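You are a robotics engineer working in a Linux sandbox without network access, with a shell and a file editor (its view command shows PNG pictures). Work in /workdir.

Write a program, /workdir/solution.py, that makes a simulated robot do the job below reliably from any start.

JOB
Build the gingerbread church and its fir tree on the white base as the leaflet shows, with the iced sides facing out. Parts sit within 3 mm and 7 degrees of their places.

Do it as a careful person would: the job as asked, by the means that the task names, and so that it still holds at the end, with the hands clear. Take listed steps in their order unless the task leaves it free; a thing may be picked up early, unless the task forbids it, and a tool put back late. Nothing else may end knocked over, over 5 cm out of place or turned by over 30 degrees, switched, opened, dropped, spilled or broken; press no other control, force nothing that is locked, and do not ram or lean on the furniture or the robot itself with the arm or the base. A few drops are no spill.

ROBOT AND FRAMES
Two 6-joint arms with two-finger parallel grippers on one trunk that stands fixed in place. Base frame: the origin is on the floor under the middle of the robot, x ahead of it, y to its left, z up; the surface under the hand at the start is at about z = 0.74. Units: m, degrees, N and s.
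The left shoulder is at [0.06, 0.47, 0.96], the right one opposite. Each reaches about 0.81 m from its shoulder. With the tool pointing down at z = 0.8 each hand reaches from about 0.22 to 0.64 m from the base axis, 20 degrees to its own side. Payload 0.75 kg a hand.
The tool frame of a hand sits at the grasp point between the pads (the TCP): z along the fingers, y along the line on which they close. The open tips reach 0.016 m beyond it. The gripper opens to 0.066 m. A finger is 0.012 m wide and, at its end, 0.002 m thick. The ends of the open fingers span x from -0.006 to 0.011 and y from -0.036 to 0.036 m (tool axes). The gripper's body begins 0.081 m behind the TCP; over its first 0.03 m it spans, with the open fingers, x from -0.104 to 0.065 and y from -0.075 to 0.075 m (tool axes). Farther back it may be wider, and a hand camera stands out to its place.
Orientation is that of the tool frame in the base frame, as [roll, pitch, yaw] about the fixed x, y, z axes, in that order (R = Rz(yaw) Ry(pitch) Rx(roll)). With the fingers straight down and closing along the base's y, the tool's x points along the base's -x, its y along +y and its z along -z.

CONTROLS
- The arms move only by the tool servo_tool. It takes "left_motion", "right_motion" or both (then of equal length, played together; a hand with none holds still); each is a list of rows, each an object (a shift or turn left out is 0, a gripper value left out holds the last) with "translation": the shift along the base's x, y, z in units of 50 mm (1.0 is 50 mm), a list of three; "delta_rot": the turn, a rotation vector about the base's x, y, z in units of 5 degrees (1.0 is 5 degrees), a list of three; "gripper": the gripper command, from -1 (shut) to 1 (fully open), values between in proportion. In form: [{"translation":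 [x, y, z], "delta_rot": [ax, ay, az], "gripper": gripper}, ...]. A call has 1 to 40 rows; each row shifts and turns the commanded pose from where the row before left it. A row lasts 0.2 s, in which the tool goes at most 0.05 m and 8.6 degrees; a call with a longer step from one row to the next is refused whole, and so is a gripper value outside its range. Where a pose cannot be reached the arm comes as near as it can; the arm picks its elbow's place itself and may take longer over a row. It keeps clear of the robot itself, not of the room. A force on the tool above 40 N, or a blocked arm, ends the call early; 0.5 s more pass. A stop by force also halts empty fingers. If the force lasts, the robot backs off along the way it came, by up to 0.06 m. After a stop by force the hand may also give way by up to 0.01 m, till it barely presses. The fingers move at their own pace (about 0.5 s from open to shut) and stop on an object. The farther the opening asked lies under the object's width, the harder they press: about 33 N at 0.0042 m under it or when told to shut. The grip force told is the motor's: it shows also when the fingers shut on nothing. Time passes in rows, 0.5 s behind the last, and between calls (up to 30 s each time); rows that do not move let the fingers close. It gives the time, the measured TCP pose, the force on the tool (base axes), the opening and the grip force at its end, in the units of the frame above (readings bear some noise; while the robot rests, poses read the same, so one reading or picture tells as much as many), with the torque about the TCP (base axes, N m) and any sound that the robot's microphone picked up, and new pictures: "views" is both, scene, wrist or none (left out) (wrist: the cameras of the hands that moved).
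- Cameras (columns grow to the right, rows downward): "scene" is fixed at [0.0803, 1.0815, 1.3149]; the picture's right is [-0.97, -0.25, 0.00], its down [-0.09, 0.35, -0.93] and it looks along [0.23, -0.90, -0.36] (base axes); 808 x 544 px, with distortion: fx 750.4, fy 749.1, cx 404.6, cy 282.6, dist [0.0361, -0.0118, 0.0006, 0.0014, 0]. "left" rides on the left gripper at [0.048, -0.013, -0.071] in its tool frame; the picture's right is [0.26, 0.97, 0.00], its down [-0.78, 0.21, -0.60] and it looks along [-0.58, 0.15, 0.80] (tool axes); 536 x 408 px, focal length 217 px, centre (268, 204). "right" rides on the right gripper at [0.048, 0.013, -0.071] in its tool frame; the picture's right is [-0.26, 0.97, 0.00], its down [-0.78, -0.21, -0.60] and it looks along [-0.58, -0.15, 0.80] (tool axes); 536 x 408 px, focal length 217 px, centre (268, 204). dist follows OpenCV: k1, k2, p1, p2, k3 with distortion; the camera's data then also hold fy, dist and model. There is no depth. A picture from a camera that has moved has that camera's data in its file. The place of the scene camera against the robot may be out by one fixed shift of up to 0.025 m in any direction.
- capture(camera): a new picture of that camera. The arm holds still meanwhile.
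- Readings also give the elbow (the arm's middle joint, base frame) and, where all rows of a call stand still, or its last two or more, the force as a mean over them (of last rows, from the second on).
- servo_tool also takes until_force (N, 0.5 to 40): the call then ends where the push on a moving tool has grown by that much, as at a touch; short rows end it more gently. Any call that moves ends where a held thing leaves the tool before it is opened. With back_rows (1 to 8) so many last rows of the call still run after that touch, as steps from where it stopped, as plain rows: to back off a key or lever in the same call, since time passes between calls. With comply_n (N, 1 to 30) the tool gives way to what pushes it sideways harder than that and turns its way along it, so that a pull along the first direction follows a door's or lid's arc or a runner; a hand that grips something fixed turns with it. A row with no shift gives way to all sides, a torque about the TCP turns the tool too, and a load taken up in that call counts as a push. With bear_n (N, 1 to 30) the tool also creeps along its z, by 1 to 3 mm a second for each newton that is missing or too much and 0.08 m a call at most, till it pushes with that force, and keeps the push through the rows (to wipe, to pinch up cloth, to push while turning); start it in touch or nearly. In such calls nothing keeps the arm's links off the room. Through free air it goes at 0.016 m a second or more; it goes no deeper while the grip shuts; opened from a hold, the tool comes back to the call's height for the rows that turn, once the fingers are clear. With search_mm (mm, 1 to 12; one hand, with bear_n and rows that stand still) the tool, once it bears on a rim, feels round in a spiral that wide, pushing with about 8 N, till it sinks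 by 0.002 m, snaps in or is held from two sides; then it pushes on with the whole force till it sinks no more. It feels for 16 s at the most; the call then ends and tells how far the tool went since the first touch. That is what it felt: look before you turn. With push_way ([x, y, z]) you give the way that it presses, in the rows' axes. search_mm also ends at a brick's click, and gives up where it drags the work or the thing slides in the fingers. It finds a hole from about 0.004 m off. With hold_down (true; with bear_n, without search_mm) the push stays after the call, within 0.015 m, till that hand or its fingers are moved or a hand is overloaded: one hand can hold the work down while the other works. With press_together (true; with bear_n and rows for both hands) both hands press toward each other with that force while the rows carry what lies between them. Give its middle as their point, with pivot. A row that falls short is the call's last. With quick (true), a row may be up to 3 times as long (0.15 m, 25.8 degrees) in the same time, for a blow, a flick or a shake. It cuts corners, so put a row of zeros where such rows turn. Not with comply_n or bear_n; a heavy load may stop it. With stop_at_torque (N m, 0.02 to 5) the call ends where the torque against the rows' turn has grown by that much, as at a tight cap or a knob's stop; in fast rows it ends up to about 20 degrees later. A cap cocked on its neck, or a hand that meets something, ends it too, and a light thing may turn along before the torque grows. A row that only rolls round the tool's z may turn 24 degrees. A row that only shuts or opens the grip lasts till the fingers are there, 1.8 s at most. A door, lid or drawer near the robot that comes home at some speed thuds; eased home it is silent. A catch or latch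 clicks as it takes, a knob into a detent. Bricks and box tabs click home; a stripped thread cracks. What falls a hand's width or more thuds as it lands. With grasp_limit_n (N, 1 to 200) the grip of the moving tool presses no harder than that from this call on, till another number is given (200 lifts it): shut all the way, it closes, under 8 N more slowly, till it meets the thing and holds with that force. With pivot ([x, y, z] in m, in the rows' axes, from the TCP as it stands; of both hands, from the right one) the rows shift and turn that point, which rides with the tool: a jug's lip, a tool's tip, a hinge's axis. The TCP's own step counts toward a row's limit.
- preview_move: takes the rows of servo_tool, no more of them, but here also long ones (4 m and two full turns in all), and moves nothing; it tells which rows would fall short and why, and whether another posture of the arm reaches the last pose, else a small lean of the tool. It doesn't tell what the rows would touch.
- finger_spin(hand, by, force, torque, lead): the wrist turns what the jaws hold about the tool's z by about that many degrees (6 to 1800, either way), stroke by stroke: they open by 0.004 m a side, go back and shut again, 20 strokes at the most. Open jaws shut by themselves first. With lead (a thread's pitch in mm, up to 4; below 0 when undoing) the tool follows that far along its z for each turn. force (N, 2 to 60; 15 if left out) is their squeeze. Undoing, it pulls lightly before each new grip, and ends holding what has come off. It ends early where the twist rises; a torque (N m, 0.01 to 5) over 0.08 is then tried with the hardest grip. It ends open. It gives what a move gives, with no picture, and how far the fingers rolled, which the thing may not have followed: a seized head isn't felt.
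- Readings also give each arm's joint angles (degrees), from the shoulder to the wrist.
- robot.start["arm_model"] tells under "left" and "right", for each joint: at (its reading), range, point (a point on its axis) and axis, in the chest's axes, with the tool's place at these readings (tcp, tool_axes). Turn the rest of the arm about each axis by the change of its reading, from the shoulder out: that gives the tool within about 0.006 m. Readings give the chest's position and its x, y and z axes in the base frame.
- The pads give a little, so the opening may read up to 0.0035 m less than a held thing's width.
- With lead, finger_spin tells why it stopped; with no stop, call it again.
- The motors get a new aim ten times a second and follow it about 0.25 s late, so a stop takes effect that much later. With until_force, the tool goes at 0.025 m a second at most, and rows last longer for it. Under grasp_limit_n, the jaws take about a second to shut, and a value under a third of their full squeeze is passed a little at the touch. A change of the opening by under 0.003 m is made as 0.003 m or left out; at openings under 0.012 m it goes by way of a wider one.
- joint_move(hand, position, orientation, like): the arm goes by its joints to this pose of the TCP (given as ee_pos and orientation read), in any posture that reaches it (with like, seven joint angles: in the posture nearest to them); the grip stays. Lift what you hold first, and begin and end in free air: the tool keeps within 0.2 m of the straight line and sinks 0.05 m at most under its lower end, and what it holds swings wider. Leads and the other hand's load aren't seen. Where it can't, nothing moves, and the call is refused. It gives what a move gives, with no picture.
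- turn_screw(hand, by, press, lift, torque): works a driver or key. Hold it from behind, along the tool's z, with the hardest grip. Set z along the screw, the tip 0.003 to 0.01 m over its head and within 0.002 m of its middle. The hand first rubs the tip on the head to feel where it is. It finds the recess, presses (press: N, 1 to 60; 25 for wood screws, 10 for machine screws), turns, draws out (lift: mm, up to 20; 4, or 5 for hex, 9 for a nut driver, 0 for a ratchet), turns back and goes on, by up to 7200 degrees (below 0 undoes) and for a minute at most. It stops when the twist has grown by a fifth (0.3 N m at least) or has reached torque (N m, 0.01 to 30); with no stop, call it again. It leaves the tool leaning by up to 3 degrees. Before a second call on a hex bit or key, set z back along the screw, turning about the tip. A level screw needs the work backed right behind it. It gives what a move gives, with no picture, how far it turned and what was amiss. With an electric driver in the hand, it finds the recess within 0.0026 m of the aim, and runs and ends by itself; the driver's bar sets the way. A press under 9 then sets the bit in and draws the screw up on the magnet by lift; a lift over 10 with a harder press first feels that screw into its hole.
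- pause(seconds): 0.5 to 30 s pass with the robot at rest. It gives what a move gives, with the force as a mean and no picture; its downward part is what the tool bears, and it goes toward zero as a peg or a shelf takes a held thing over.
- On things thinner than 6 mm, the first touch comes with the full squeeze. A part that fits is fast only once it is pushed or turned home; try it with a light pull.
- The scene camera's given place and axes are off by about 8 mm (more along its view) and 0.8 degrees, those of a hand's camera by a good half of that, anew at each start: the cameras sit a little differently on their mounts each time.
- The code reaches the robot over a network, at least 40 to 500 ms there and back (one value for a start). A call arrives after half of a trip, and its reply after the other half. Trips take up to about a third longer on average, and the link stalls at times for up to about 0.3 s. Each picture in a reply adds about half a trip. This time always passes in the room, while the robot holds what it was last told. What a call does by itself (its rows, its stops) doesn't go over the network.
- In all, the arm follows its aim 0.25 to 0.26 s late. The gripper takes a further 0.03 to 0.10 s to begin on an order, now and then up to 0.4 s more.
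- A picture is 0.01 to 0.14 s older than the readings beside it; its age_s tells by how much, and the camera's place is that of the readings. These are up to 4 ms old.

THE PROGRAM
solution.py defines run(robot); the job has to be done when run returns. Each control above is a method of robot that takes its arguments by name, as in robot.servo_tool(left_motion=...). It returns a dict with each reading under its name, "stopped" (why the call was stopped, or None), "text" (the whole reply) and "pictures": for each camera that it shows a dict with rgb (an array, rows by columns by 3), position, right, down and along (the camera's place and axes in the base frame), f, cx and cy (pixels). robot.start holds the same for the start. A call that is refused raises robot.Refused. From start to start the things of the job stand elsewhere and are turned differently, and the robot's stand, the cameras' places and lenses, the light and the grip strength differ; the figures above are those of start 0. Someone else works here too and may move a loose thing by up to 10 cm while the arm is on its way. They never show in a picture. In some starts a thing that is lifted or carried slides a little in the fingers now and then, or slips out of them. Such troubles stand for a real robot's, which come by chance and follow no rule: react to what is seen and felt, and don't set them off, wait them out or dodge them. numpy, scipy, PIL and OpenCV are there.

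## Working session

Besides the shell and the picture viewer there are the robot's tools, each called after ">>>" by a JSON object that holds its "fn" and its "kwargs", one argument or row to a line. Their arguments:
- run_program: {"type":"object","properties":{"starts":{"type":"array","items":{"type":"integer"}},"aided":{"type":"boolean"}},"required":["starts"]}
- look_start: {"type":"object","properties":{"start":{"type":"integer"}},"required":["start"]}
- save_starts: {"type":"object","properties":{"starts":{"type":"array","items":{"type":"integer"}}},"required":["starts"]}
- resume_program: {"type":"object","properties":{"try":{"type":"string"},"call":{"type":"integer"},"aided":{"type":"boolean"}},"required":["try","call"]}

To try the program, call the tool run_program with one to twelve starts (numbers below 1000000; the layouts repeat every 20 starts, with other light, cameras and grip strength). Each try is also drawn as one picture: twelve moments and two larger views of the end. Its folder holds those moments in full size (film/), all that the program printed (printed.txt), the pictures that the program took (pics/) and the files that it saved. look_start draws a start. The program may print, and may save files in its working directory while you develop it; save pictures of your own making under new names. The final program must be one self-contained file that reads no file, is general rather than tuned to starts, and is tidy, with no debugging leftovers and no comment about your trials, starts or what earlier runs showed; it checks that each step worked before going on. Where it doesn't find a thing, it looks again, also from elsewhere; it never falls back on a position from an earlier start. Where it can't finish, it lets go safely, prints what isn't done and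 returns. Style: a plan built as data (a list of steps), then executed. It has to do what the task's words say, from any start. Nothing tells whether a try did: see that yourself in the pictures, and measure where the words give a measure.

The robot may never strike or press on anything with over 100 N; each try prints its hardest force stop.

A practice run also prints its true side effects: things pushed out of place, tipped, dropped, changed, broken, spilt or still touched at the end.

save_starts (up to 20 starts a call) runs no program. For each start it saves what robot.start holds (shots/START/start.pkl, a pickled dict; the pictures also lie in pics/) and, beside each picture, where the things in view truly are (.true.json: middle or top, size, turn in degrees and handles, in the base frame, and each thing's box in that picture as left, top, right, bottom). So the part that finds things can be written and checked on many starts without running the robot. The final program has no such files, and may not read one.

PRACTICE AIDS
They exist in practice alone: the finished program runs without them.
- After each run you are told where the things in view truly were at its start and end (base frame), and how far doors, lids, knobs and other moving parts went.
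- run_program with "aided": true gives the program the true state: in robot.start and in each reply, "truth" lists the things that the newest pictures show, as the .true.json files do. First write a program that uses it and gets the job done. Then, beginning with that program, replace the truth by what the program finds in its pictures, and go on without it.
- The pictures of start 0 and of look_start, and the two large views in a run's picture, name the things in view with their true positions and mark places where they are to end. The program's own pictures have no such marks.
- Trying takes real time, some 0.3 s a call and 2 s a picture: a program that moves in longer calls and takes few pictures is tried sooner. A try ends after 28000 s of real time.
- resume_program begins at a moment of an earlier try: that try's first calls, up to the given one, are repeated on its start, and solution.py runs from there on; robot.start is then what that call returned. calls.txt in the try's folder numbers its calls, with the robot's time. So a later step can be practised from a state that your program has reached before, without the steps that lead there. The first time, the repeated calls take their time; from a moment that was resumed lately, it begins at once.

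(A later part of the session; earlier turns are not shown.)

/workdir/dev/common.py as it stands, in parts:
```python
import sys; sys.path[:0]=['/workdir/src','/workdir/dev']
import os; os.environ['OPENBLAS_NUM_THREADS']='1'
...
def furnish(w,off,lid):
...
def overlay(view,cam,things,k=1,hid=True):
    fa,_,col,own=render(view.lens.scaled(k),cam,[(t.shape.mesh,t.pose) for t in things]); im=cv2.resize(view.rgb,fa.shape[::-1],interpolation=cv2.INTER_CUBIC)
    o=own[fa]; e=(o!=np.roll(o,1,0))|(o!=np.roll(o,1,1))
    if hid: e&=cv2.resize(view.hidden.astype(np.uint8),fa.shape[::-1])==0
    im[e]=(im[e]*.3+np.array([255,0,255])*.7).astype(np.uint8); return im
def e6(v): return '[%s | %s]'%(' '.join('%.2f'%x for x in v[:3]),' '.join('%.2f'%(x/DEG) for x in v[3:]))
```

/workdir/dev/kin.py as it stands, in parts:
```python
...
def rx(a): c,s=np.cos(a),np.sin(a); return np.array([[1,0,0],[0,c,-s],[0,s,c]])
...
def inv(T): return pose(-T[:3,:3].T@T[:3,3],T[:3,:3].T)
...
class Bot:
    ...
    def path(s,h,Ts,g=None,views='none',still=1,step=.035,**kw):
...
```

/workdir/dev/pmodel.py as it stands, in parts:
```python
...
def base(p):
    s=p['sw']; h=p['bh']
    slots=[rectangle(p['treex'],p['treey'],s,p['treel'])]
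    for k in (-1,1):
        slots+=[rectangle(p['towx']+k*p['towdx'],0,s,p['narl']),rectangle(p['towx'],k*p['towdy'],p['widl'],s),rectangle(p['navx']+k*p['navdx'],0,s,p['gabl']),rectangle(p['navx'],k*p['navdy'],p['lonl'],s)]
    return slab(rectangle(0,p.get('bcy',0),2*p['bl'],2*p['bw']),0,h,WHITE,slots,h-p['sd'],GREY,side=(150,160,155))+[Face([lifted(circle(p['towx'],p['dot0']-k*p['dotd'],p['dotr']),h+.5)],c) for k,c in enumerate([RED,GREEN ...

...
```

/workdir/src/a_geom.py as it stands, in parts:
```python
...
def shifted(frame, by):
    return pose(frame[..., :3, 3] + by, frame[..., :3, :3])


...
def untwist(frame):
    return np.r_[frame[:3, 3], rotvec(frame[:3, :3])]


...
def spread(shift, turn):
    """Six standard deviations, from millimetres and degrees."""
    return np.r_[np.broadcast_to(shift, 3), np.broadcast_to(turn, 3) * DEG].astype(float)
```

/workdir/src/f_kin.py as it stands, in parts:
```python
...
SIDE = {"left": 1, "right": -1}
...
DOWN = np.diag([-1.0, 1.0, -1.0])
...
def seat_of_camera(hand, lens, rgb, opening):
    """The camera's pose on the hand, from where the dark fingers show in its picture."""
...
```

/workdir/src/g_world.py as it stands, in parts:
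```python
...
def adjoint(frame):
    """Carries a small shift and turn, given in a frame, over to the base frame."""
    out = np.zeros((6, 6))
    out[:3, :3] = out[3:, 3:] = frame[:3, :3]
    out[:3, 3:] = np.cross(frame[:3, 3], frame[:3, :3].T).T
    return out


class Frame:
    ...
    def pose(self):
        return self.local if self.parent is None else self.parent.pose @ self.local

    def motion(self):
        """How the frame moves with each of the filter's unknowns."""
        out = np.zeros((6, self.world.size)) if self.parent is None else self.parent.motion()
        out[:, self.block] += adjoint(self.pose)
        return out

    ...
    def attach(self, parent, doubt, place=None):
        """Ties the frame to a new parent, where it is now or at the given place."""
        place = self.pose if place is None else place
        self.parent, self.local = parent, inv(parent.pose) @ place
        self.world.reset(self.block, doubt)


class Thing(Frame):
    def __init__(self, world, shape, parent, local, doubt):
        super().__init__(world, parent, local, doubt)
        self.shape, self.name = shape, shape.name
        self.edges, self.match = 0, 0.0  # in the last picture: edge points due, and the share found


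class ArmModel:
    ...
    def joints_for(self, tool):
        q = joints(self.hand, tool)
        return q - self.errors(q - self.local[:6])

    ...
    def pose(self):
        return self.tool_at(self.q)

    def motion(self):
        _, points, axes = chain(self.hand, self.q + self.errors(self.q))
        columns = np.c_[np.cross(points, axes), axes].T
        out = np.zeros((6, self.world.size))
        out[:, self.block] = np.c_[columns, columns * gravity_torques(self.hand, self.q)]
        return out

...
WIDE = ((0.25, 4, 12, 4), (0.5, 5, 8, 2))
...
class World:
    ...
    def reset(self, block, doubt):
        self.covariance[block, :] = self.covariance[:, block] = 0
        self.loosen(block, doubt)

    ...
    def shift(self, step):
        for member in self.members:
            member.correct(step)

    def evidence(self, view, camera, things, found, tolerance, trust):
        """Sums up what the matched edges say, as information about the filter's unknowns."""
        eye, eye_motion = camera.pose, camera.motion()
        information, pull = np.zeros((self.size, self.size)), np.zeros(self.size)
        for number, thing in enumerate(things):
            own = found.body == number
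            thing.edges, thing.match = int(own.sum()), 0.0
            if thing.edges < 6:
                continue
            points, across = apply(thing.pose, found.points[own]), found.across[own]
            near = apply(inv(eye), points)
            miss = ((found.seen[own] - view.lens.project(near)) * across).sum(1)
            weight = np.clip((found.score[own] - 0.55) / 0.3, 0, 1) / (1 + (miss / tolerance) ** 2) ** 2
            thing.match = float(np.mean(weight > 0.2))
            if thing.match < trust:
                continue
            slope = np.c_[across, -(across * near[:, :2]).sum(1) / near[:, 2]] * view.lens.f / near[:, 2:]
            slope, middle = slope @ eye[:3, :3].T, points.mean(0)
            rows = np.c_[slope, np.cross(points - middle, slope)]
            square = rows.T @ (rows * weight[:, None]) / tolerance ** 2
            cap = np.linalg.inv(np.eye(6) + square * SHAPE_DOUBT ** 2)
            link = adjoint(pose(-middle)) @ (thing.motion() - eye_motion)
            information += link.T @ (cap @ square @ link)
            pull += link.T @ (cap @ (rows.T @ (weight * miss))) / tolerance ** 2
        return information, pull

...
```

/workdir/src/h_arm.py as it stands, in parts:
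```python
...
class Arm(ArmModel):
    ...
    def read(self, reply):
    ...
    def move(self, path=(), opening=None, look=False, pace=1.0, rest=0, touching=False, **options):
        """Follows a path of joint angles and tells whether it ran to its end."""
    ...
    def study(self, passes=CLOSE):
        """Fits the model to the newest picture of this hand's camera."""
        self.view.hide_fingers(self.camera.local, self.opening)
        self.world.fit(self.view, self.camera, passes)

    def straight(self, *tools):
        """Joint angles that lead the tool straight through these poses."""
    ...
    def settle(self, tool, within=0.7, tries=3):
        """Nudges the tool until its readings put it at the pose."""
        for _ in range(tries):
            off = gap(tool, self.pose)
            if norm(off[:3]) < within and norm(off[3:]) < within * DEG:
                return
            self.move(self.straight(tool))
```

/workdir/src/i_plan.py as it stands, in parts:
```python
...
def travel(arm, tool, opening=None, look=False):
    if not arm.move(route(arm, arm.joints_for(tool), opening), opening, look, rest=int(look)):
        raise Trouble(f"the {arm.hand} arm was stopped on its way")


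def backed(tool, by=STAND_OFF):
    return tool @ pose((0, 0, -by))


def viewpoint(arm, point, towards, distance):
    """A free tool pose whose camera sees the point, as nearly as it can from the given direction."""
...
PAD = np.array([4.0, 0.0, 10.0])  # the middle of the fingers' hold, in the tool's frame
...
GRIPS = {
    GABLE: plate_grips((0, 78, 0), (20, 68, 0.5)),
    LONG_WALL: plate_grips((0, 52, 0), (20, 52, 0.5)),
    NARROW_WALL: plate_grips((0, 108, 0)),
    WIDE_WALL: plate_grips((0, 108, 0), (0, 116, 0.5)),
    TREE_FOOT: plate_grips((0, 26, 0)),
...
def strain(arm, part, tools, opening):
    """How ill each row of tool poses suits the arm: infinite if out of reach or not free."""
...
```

View /tmp/m.png

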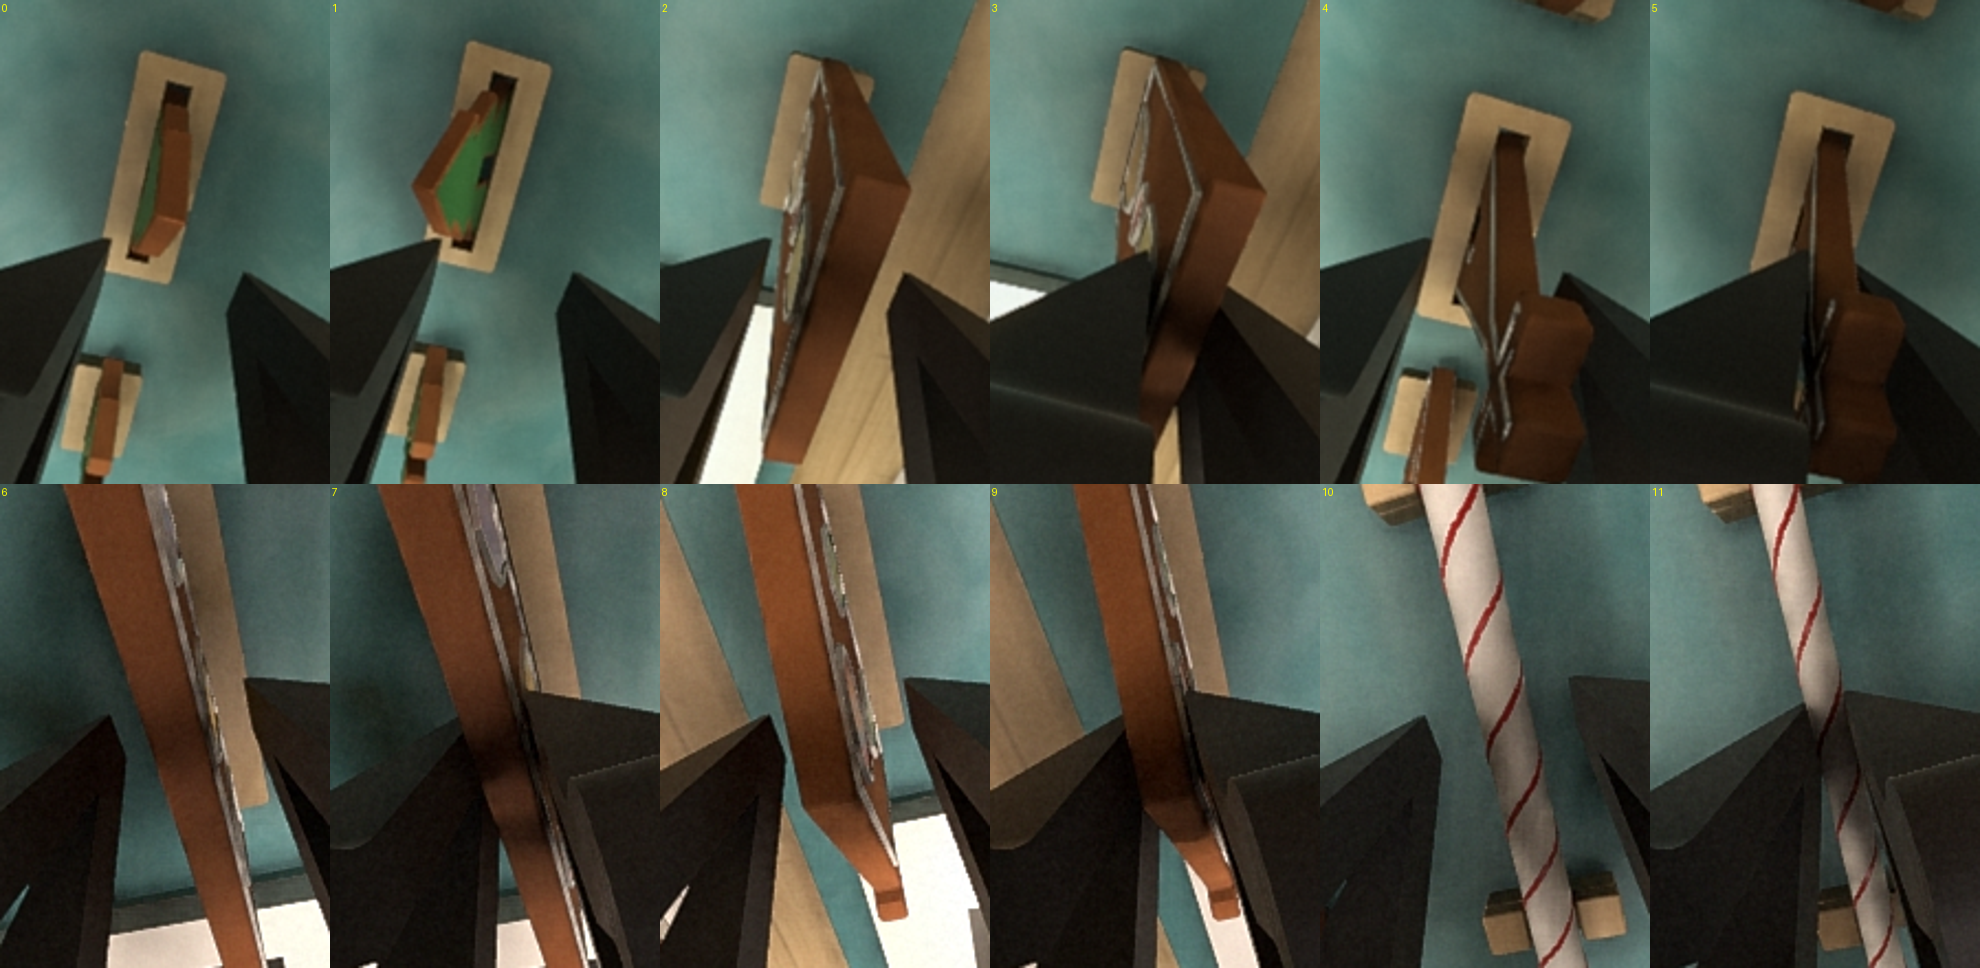

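```bash
cd /workdir; python3 - <<'E'
import re
p='src/g_world.py'; s=open(p).read()
s=s.replace('''        self.world.reset(self.block, doubt)


class Thing''','''        self.world.reset(self.block, doubt)

    def unsettle(self, doubt, pivot=np.eye(4)):
        """Allows for a motion of this size about a pivot, which is given in the frame itself."""
        carry = adjoint(pivot) * doubt
        self.world.covariance[np.ix_(self.block, self.block)] += carry @ carry.T


class Thing''')
s=s.replace('''    def evidence(self''','''    def pin(self, frame, other, spot, wanted, doubt):
        """Takes it as measured that a frame has the wanted pose against another, judged at a spot of that other."""
        back = inv(other.pose @ spot)
        miss = untwist(back @ other.pose @ wanted @ inv(back @ frame.pose))
        link = adjoint(back) @ (frame.motion() - other.motion())
        gain = self.covariance @ link.T @ np.linalg.inv(link @ self.covariance @ link.T + np.diag(doubt ** 2))
        self.shift(gain @ miss)
        self.covariance = self.covariance - gain @ link @ self.covariance

    def evidence(self''')
open(p,'w').write(s)
E
cat > dev/harness.py <<'E'
from common import *
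from i_plan import *
import traceback
class Log:
    def __init__(s,w,A): s.w,s.A,s.L,s.out=w,A,[],open('out.txt','w',buffering=1)
    def p(s,*a): print(*a,file=s.out)
    def __call__(s,a,tag,p=None):
        s.L.append(dict(tag=tag,hand=a.hand,view=a.view,cam=a.camera.pose,things=[(t.name,t.pose) for t in s.w.things],tools={h:b.pose for h,b in s.A.items()},q=a.q,opening=a.opening,truth=a.reply.get('truth')))
        cv2.imwrite('o%03d.png'%(len(s.L)-1),overlay(a.view,a.camera.pose,s.w.things)[...,::-1])
        s.p('#%d'%(len(s.L)-1),a.hand[0],tag,a.reply['time'],'w%.1f'%a.opening,a.reply[a.hand+'_grip_force'],a.force,p and (p.name,p.edges,round(p.match,2)))
    def save(s): pickle.dump(s.L,open('log.pkl','wb'))
def setup(robot):
    tr=robot.start['truth']; get=lambda n:[t for t in tr if n in t['name']][0]
    off=np.array(get('spire top')['centre'])*1000-[425,245,804]; l=get('lid')
    w=World(); A={h:Arm(robot,w,h) for h in SIDE}; furnish(w,off,at(l['centre'][0]*1000,l['centre'][1]*1000,0,l['yaw']))
    A['left'].other,A['right'].other=A['right'],A['left']; log=Log(w,A); w.off=off
    for h,a in A.items():
        a.camera.attach(a,spread(1,.4),a.pose@seat_of_camera(h,a.view.lens,a.view.rgb,66))
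        for _ in range(3):
            P=w.covariance.copy(); w.reset(np.arange(36,w.size),np.full(w.size-36,1e-4)); a.study(((.125,4,25,8),)+WIDE); w.covariance=P
        a.study(); log(a,'start')
    return w,A,log
park=lambda a:travel(a,pose((250,470*SIDE[a.hand],1040),DOWN),66)
E
cat > solution.py <<'E'
import sys; sys.path.insert(0,'/workdir/dev')
from harness import *
def run(robot):
    w,A,log=setup(robot); R=np.random.default_rng(1)
    hand='left' if w.off[1]>20 else 'right'; a=A[hand]; park(a.other)
    find=lambda sh:[t for t in w.things if t.shape is sh][0]
    def choose(p,place=None):
        G=GRIPS[p.shape]; tools=np.array([g.tool for g in G]); T=p.pose@tools
        c=strain(a,p,np.stack([backed(T),T,shifted(T,UP*30)],1),G[0].opening)+[g.cost for g in G]+.1*np.abs(a.joints_for(T)[:,5])
        if place is not None: c+=strain(a,p,np.stack([x@tools for x in place],1),G[0].opening)
        log.p('cost',c.min()); return G[np.argmin(c)]
    def reach(p,g):
        travel(a,backed(p.pose@g.tool),g.opening,True); log(a,'above',p)
        a.move(a.straight(p.pose@g.tool),pace=.5); a.settle(p.pose@g.tool,1.2,2); a.move(look=True); log(a,'at',p)
    try:
        for d in ((-.5,SIDE[hand]*.3,1),(-.2,SIDE[hand],.8)):
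            travel(a,viewpoint(a,w.base.pose[:3,3],np.array(d),200),66,True); log(a,'survey',w.base)
        sh,slot=(WIDE_WALL,at(-50,-26,18)) if hand=='left' else (LONG_WALL,at(58,-41,18))
        p=find(sh); S=lambda:w.base.pose@slot
        g=choose(p,[S()@x for x in (pose((0,0,25),rx(10*DEG)),np.eye(4),at(0,0,-12))]); reach(p,g); pad=pose(PAD)
        a.move(opening=0,rest=6,grasp_limit_n=5.5); p.unsettle(spread(.3,(1.5,.3,.5)))
        w.pin(p,a,pad,inv(g.tool),spread((50,.3,50),(1,50,1))); a.move(look=True); log(a,'shut',p)
        p.attach(a,spread(.2,.2)); a.held=p; first=p.local
        a.move(a.straight(shifted(a.pose,UP*30)),pace=.2); p.unsettle(spread((.3,.1,.3),1),inv(p.local)@pad); a.move(look=True); log(a,'lift',p)
        go=lambda poses,**k:a.move(a.straight(*[S()@x@inv(p.local) for x in poses]),**k)
        now=lambda:untwist(inv(S())@p.pose)
        inhand=lambda:e6(untwist(inv(pad)@p.local@inv(first)@pad))
        travel(a,S()@at(0,0,15)@inv(p.local),look=True); log(a,'over '+inhand(),p)
        for k in range(30):
            v=k%5; ex,ey=R.normal(0,.5),[-1,1,0,-1.8,1.8,0][k//5]; th=[0,0,5,10,0][v]*DEG
            P=lambda y,z,t=th:pose((ex,ey+y,z+4*np.sin(t)),rx(t))   # top leans to -y, the -y edge is lowest
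            go([P(0,12)],pace=.4); mid=1.0*(th>0)
            go([P(mid,5)],pace=.2); p.unsettle(spread((.5,.1,.5),(.5,1,.5)),inv(p.local)@pad); a.move(look=True); log(a,'pre '+inhand(),p)
            go([P(mid,2.5)],pace=.1); b=now()
            if v==0: go([P(0,-4)],pace=.03,touching=True)
            elif v==4:
                go([P(0,.5)],pace=.1); a.move(rest=3,bear_n=3,search_mm=4); log.p(a.reply['stopped'],a.reply['text'][:400].replace('\n','|'))
            else:
                n=36; go([P(mid+2.5*np.sin(i*np.pi/3),2-i/n*5) for i in range(1,n+1)],touching=True)
            c=now(); f=a.force; d=None
            if c[2]<-1.2:
                go([P(-ey,-6,0),P(-ey,-9,0)],pace=.1,touching=True); d=e6(now()),a.force
            log.p('TRY',k,'v',v,'err %.1f %.1f'%(ex,ey),'before',e6(b),'after',e6(c),f,d)
            a.wanted=a.q if v==4 else a.wanted
            a.move(a.straight(shifted(a.pose,UP*(14-now()[2]))),pace=.15)
            if a.opening<4: break
        a.move(opening=0,rest=2); log.p('width',a.opening)
        for n in (3,5,6,7,8,10,12,15,20,5.5,3):
            a.move(opening=0,rest=4,grasp_limit_n=n); log.p('N',n,a.opening,a.reply[hand+'_grip_force'])
        a.move(opening=30); a.held=None; p.attach(w.base,spread(1,1)); w.things.remove(p); a.move(a.straight(backed(a.pose)))
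        for sh in ([TREE_TOP,SPIRE_TOP] if hand=='left' else [LID,STICK,ROOF]):
            p=find(sh); g=choose(p); reach(p,g)
            for n in (3,5,6,7,8,3,10,3,12,3,15,3,20,3):
                a.move(opening=0,rest=4,grasp_limit_n=n); log.p(sh.name,'N',n,'%.1f'%a.opening,a.reply[hand+'_grip_force'],a.reply['time'])
            a.move(opening=g.opening); a.move(a.straight(backed(a.pose)))
    except Exception: traceback.print_exc(file=log.out)
    log.save()
E
cd dev; python3 fake.py 16; tail -5 /tmp/fk/out.txt; grep cost /tmp/fk/out.txt; python3 fake.py 0; tail -3 /tmp/fk/out.txt;  grep cost /tmp/fk/out.txt
```

```text
279 528.2999999999872 15.43284797668457
spire top N 3 8.0 0.0 520.099999999986
spire top N 15 8.0 0.0 521.5999999999863
spire top N 3 8.0 0.0 523.0999999999865
spire top N 20 8.0 0.0 524.5999999999867
spire top N 3 8.0 0.0 526.099999999987
cost 0.30097267373190445
cost 0.38177778072198437
cost 0.23704693000467186
298 551.3999999999908 14.820531845092773
roof N 3 8.0 0.2 546.19999999999
roof N 20 8.0 0.2 547.6999999999903
roof N 3 8.0 0.2 549.1999999999905
cost 0.27423433123293406
cost 1.5729758389345059
cost 0.7574453698041623
cost 0.27604913280093746
```

>>> {"fn": "run_program", "kwargs": {
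  "starts": [0,16],
  "aided": true
}}

```text
start 0: the program ran to its end; ended at 587 s after 301 calls; force stops 0; side effects: none; picture: runs/008_start0/film.png
truly, at the start (base frame, m): gingerbread gable wall middle [0.53, -0.27, 0.802], turned -90.0 degrees; gingerbread gable wall middle [0.53, -0.415, 0.802], turned -90.0 degrees; gingerbread long wall middle [0.44, -0.285, 0.785], turned -90.0 degrees; gingerbread long wall middle [0.44, -0.425, 0.785], turned -90.0 degrees; gingerbread narrow tower wall middle [0.53, 0.34, 0.813], turned -90.0 degrees; gingerbread narrow tower wall middle [0.53, 0.255, 0.813], turned -90.0 degrees; gingerbread wide tower wall middle [0.53, 0.165, 0.813], turned -90.0 degrees; gingerbread wide tower wall middle [0.425, 0.325, 0.813], turned -90.0 degrees; gingerbread spire foot middle [0.425, 0.17, 0.779], turned -90.0 degrees; gingerbread spire top middle [0.425, 0.245, 0.804], turned -90.0 degrees; gingerbread fir tree foot middle [0.315, 0.21, 0.777], turned -90.0 degrees; gingerbread fir tree top middle [0.315, 0.31, 0.787], turned -90.0 degrees; gingerbread roof middle [0.3, -0.15, 0.762], turned -90.0 degrees; gingerbread roof middle [0.3, 0.04, 0.762], turned -90.0 degrees; peppermint stick middle [0.295, -0.38, 0.763], turned -90.0 degrees; gingerbread tower lid middle [0.38, -0.345, 0.757], turned 160.0 degrees
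truly, at the end (base frame, m): gingerbread gable wall middle [0.53, -0.27, 0.802], turned -90.0 degrees; gingerbread long wall middle [0.419, -0.108, 0.798], turned -90.0 degrees; gingerbread long wall middle [0.44, -0.425, 0.785], turned -90.0 degrees; gingerbread narrow tower wall middle [0.53, 0.34, 0.813], turned -90.0 degrees; gingerbread narrow tower wall middle [0.53, 0.255, 0.813], turned -90.0 degrees; gingerbread wide tower wall middle [0.53, 0.165, 0.813], turned -90.0 degrees; gingerbread wide tower wall middle [0.425, 0.325, 0.813], turned -90.0 degrees; gingerbread spire foot middle [0.425, 0.17, 0.779], turned -90.0 degrees; gingerbread spire top middle [0.425, 0.245, 0.804], turned -90.0 degrees; gingerbread fir tree foot middle [0.315, 0.21, 0.777], turned -90.0 degrees; gingerbread fir tree top middle [0.315, 0.31, 0.787], turned -90.0 degrees; gingerbread roof middle [0.3, -0.152, 0.762], turned -90.0 degrees; gingerbread roof middle [0.3, 0.04, 0.762], turned -90.0 degrees; gingerbread tower lid middle [0.385, -0.345, 0.757], turned 161.0 degrees; teal work board middle [0.405, -0.05, 0.751], turned -90.0 degrees; slotted church base middle [0.46, -0.05, 0.759], turned -90.0 degrees

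start 16: the program ran to its end; ended at 614 s after 283 calls; force stops 0; side effects: none; picture: runs/008_start16/film.png
truly, at the start (base frame, m): gingerbread gable wall middle [0.48, -0.22, 0.802], turned -90.0 degrees; gingerbread gable wall middle [0.48, -0.365, 0.802], turned -90.0 degrees; gingerbread long wall middle [0.39, -0.235, 0.785], turned -90.0 degrees; gingerbread long wall middle [0.39, -0.375, 0.785], turned -90.0 degrees; gingerbread narrow tower wall middle [0.48, 0.39, 0.813], turned -90.0 degrees; gingerbread narrow tower wall middle [0.48, 0.305, 0.813], turned -90.0 degrees; gingerbread wide tower wall middle [0.48, 0.215, 0.813], turned -90.0 degrees; gingerbread wide tower wall middle [0.375, 0.375, 0.813], turned -90.0 degrees; gingerbread spire foot middle [0.375, 0.22, 0.779], turned -90.0 degrees; gingerbread spire top middle [0.375, 0.295, 0.804], turned -90.0 degrees; gingerbread fir tree foot middle [0.265, 0.26, 0.777], turned -90.0 degrees; gingerbread fir tree top middle [0.265, 0.36, 0.787], turned -90.0 degrees; gingerbread roof middle [0.25, -0.1, 0.762], turned -90.0 degrees; gingerbread roof middle [0.25, 0.09, 0.762], turned -90.0 degrees; peppermint stick middle [0.245, -0.33, 0.763], turned -90.0 degrees; gingerbread tower lid middle [0.325, -0.259, 0.757], turned 37.0 degrees
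truly, at the end (base frame, m): gingerbread gable wall middle [0.48, -0.22, 0.802], turned -90.0 degrees; gingerbread gable wall middle [0.48, -0.365, 0.802], turned -90.0 degrees; gingerbread long wall middle [0.39, -0.235, 0.785], turned -90.0 degrees; gingerbread long wall middle [0.39, -0.375, 0.785], turned -90.0 degrees; gingerbread narrow tower wall middle [0.48, 0.39, 0.813], turned -90.0 degrees; gingerbread narrow tower wall middle [0.48, 0.305, 0.813], turned -90.0 degrees; gingerbread wide tower wall middle [0.384, 0.05, 0.819], turned -90.0 degrees; gingerbread wide tower wall middle [0.375, 0.375, 0.813], turned -90.0 degrees; gingerbread spire foot middle [0.375, 0.22, 0.779], turned -90.0 degrees; gingerbread spire top middle [0.375, 0.294, 0.804], turned -90.0 degrees; gingerbread fir tree foot middle [0.265, 0.26, 0.777], turned -90.0 degrees; gingerbread fir tree top middle [0.264, 0.36, 0.787], turned -90.0 degrees; gingerbread roof middle [0.25, -0.1, 0.762], turned -90.0 degrees; gingerbread roof middle [0.25, 0.09, 0.762], turned -90.0 degrees; peppermint stick middle [0.245, -0.33, 0.763], turned -90.0 degrees; gingerbread tower lid middle [0.325, -0.259, 0.757], turned 37.0 degrees
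```

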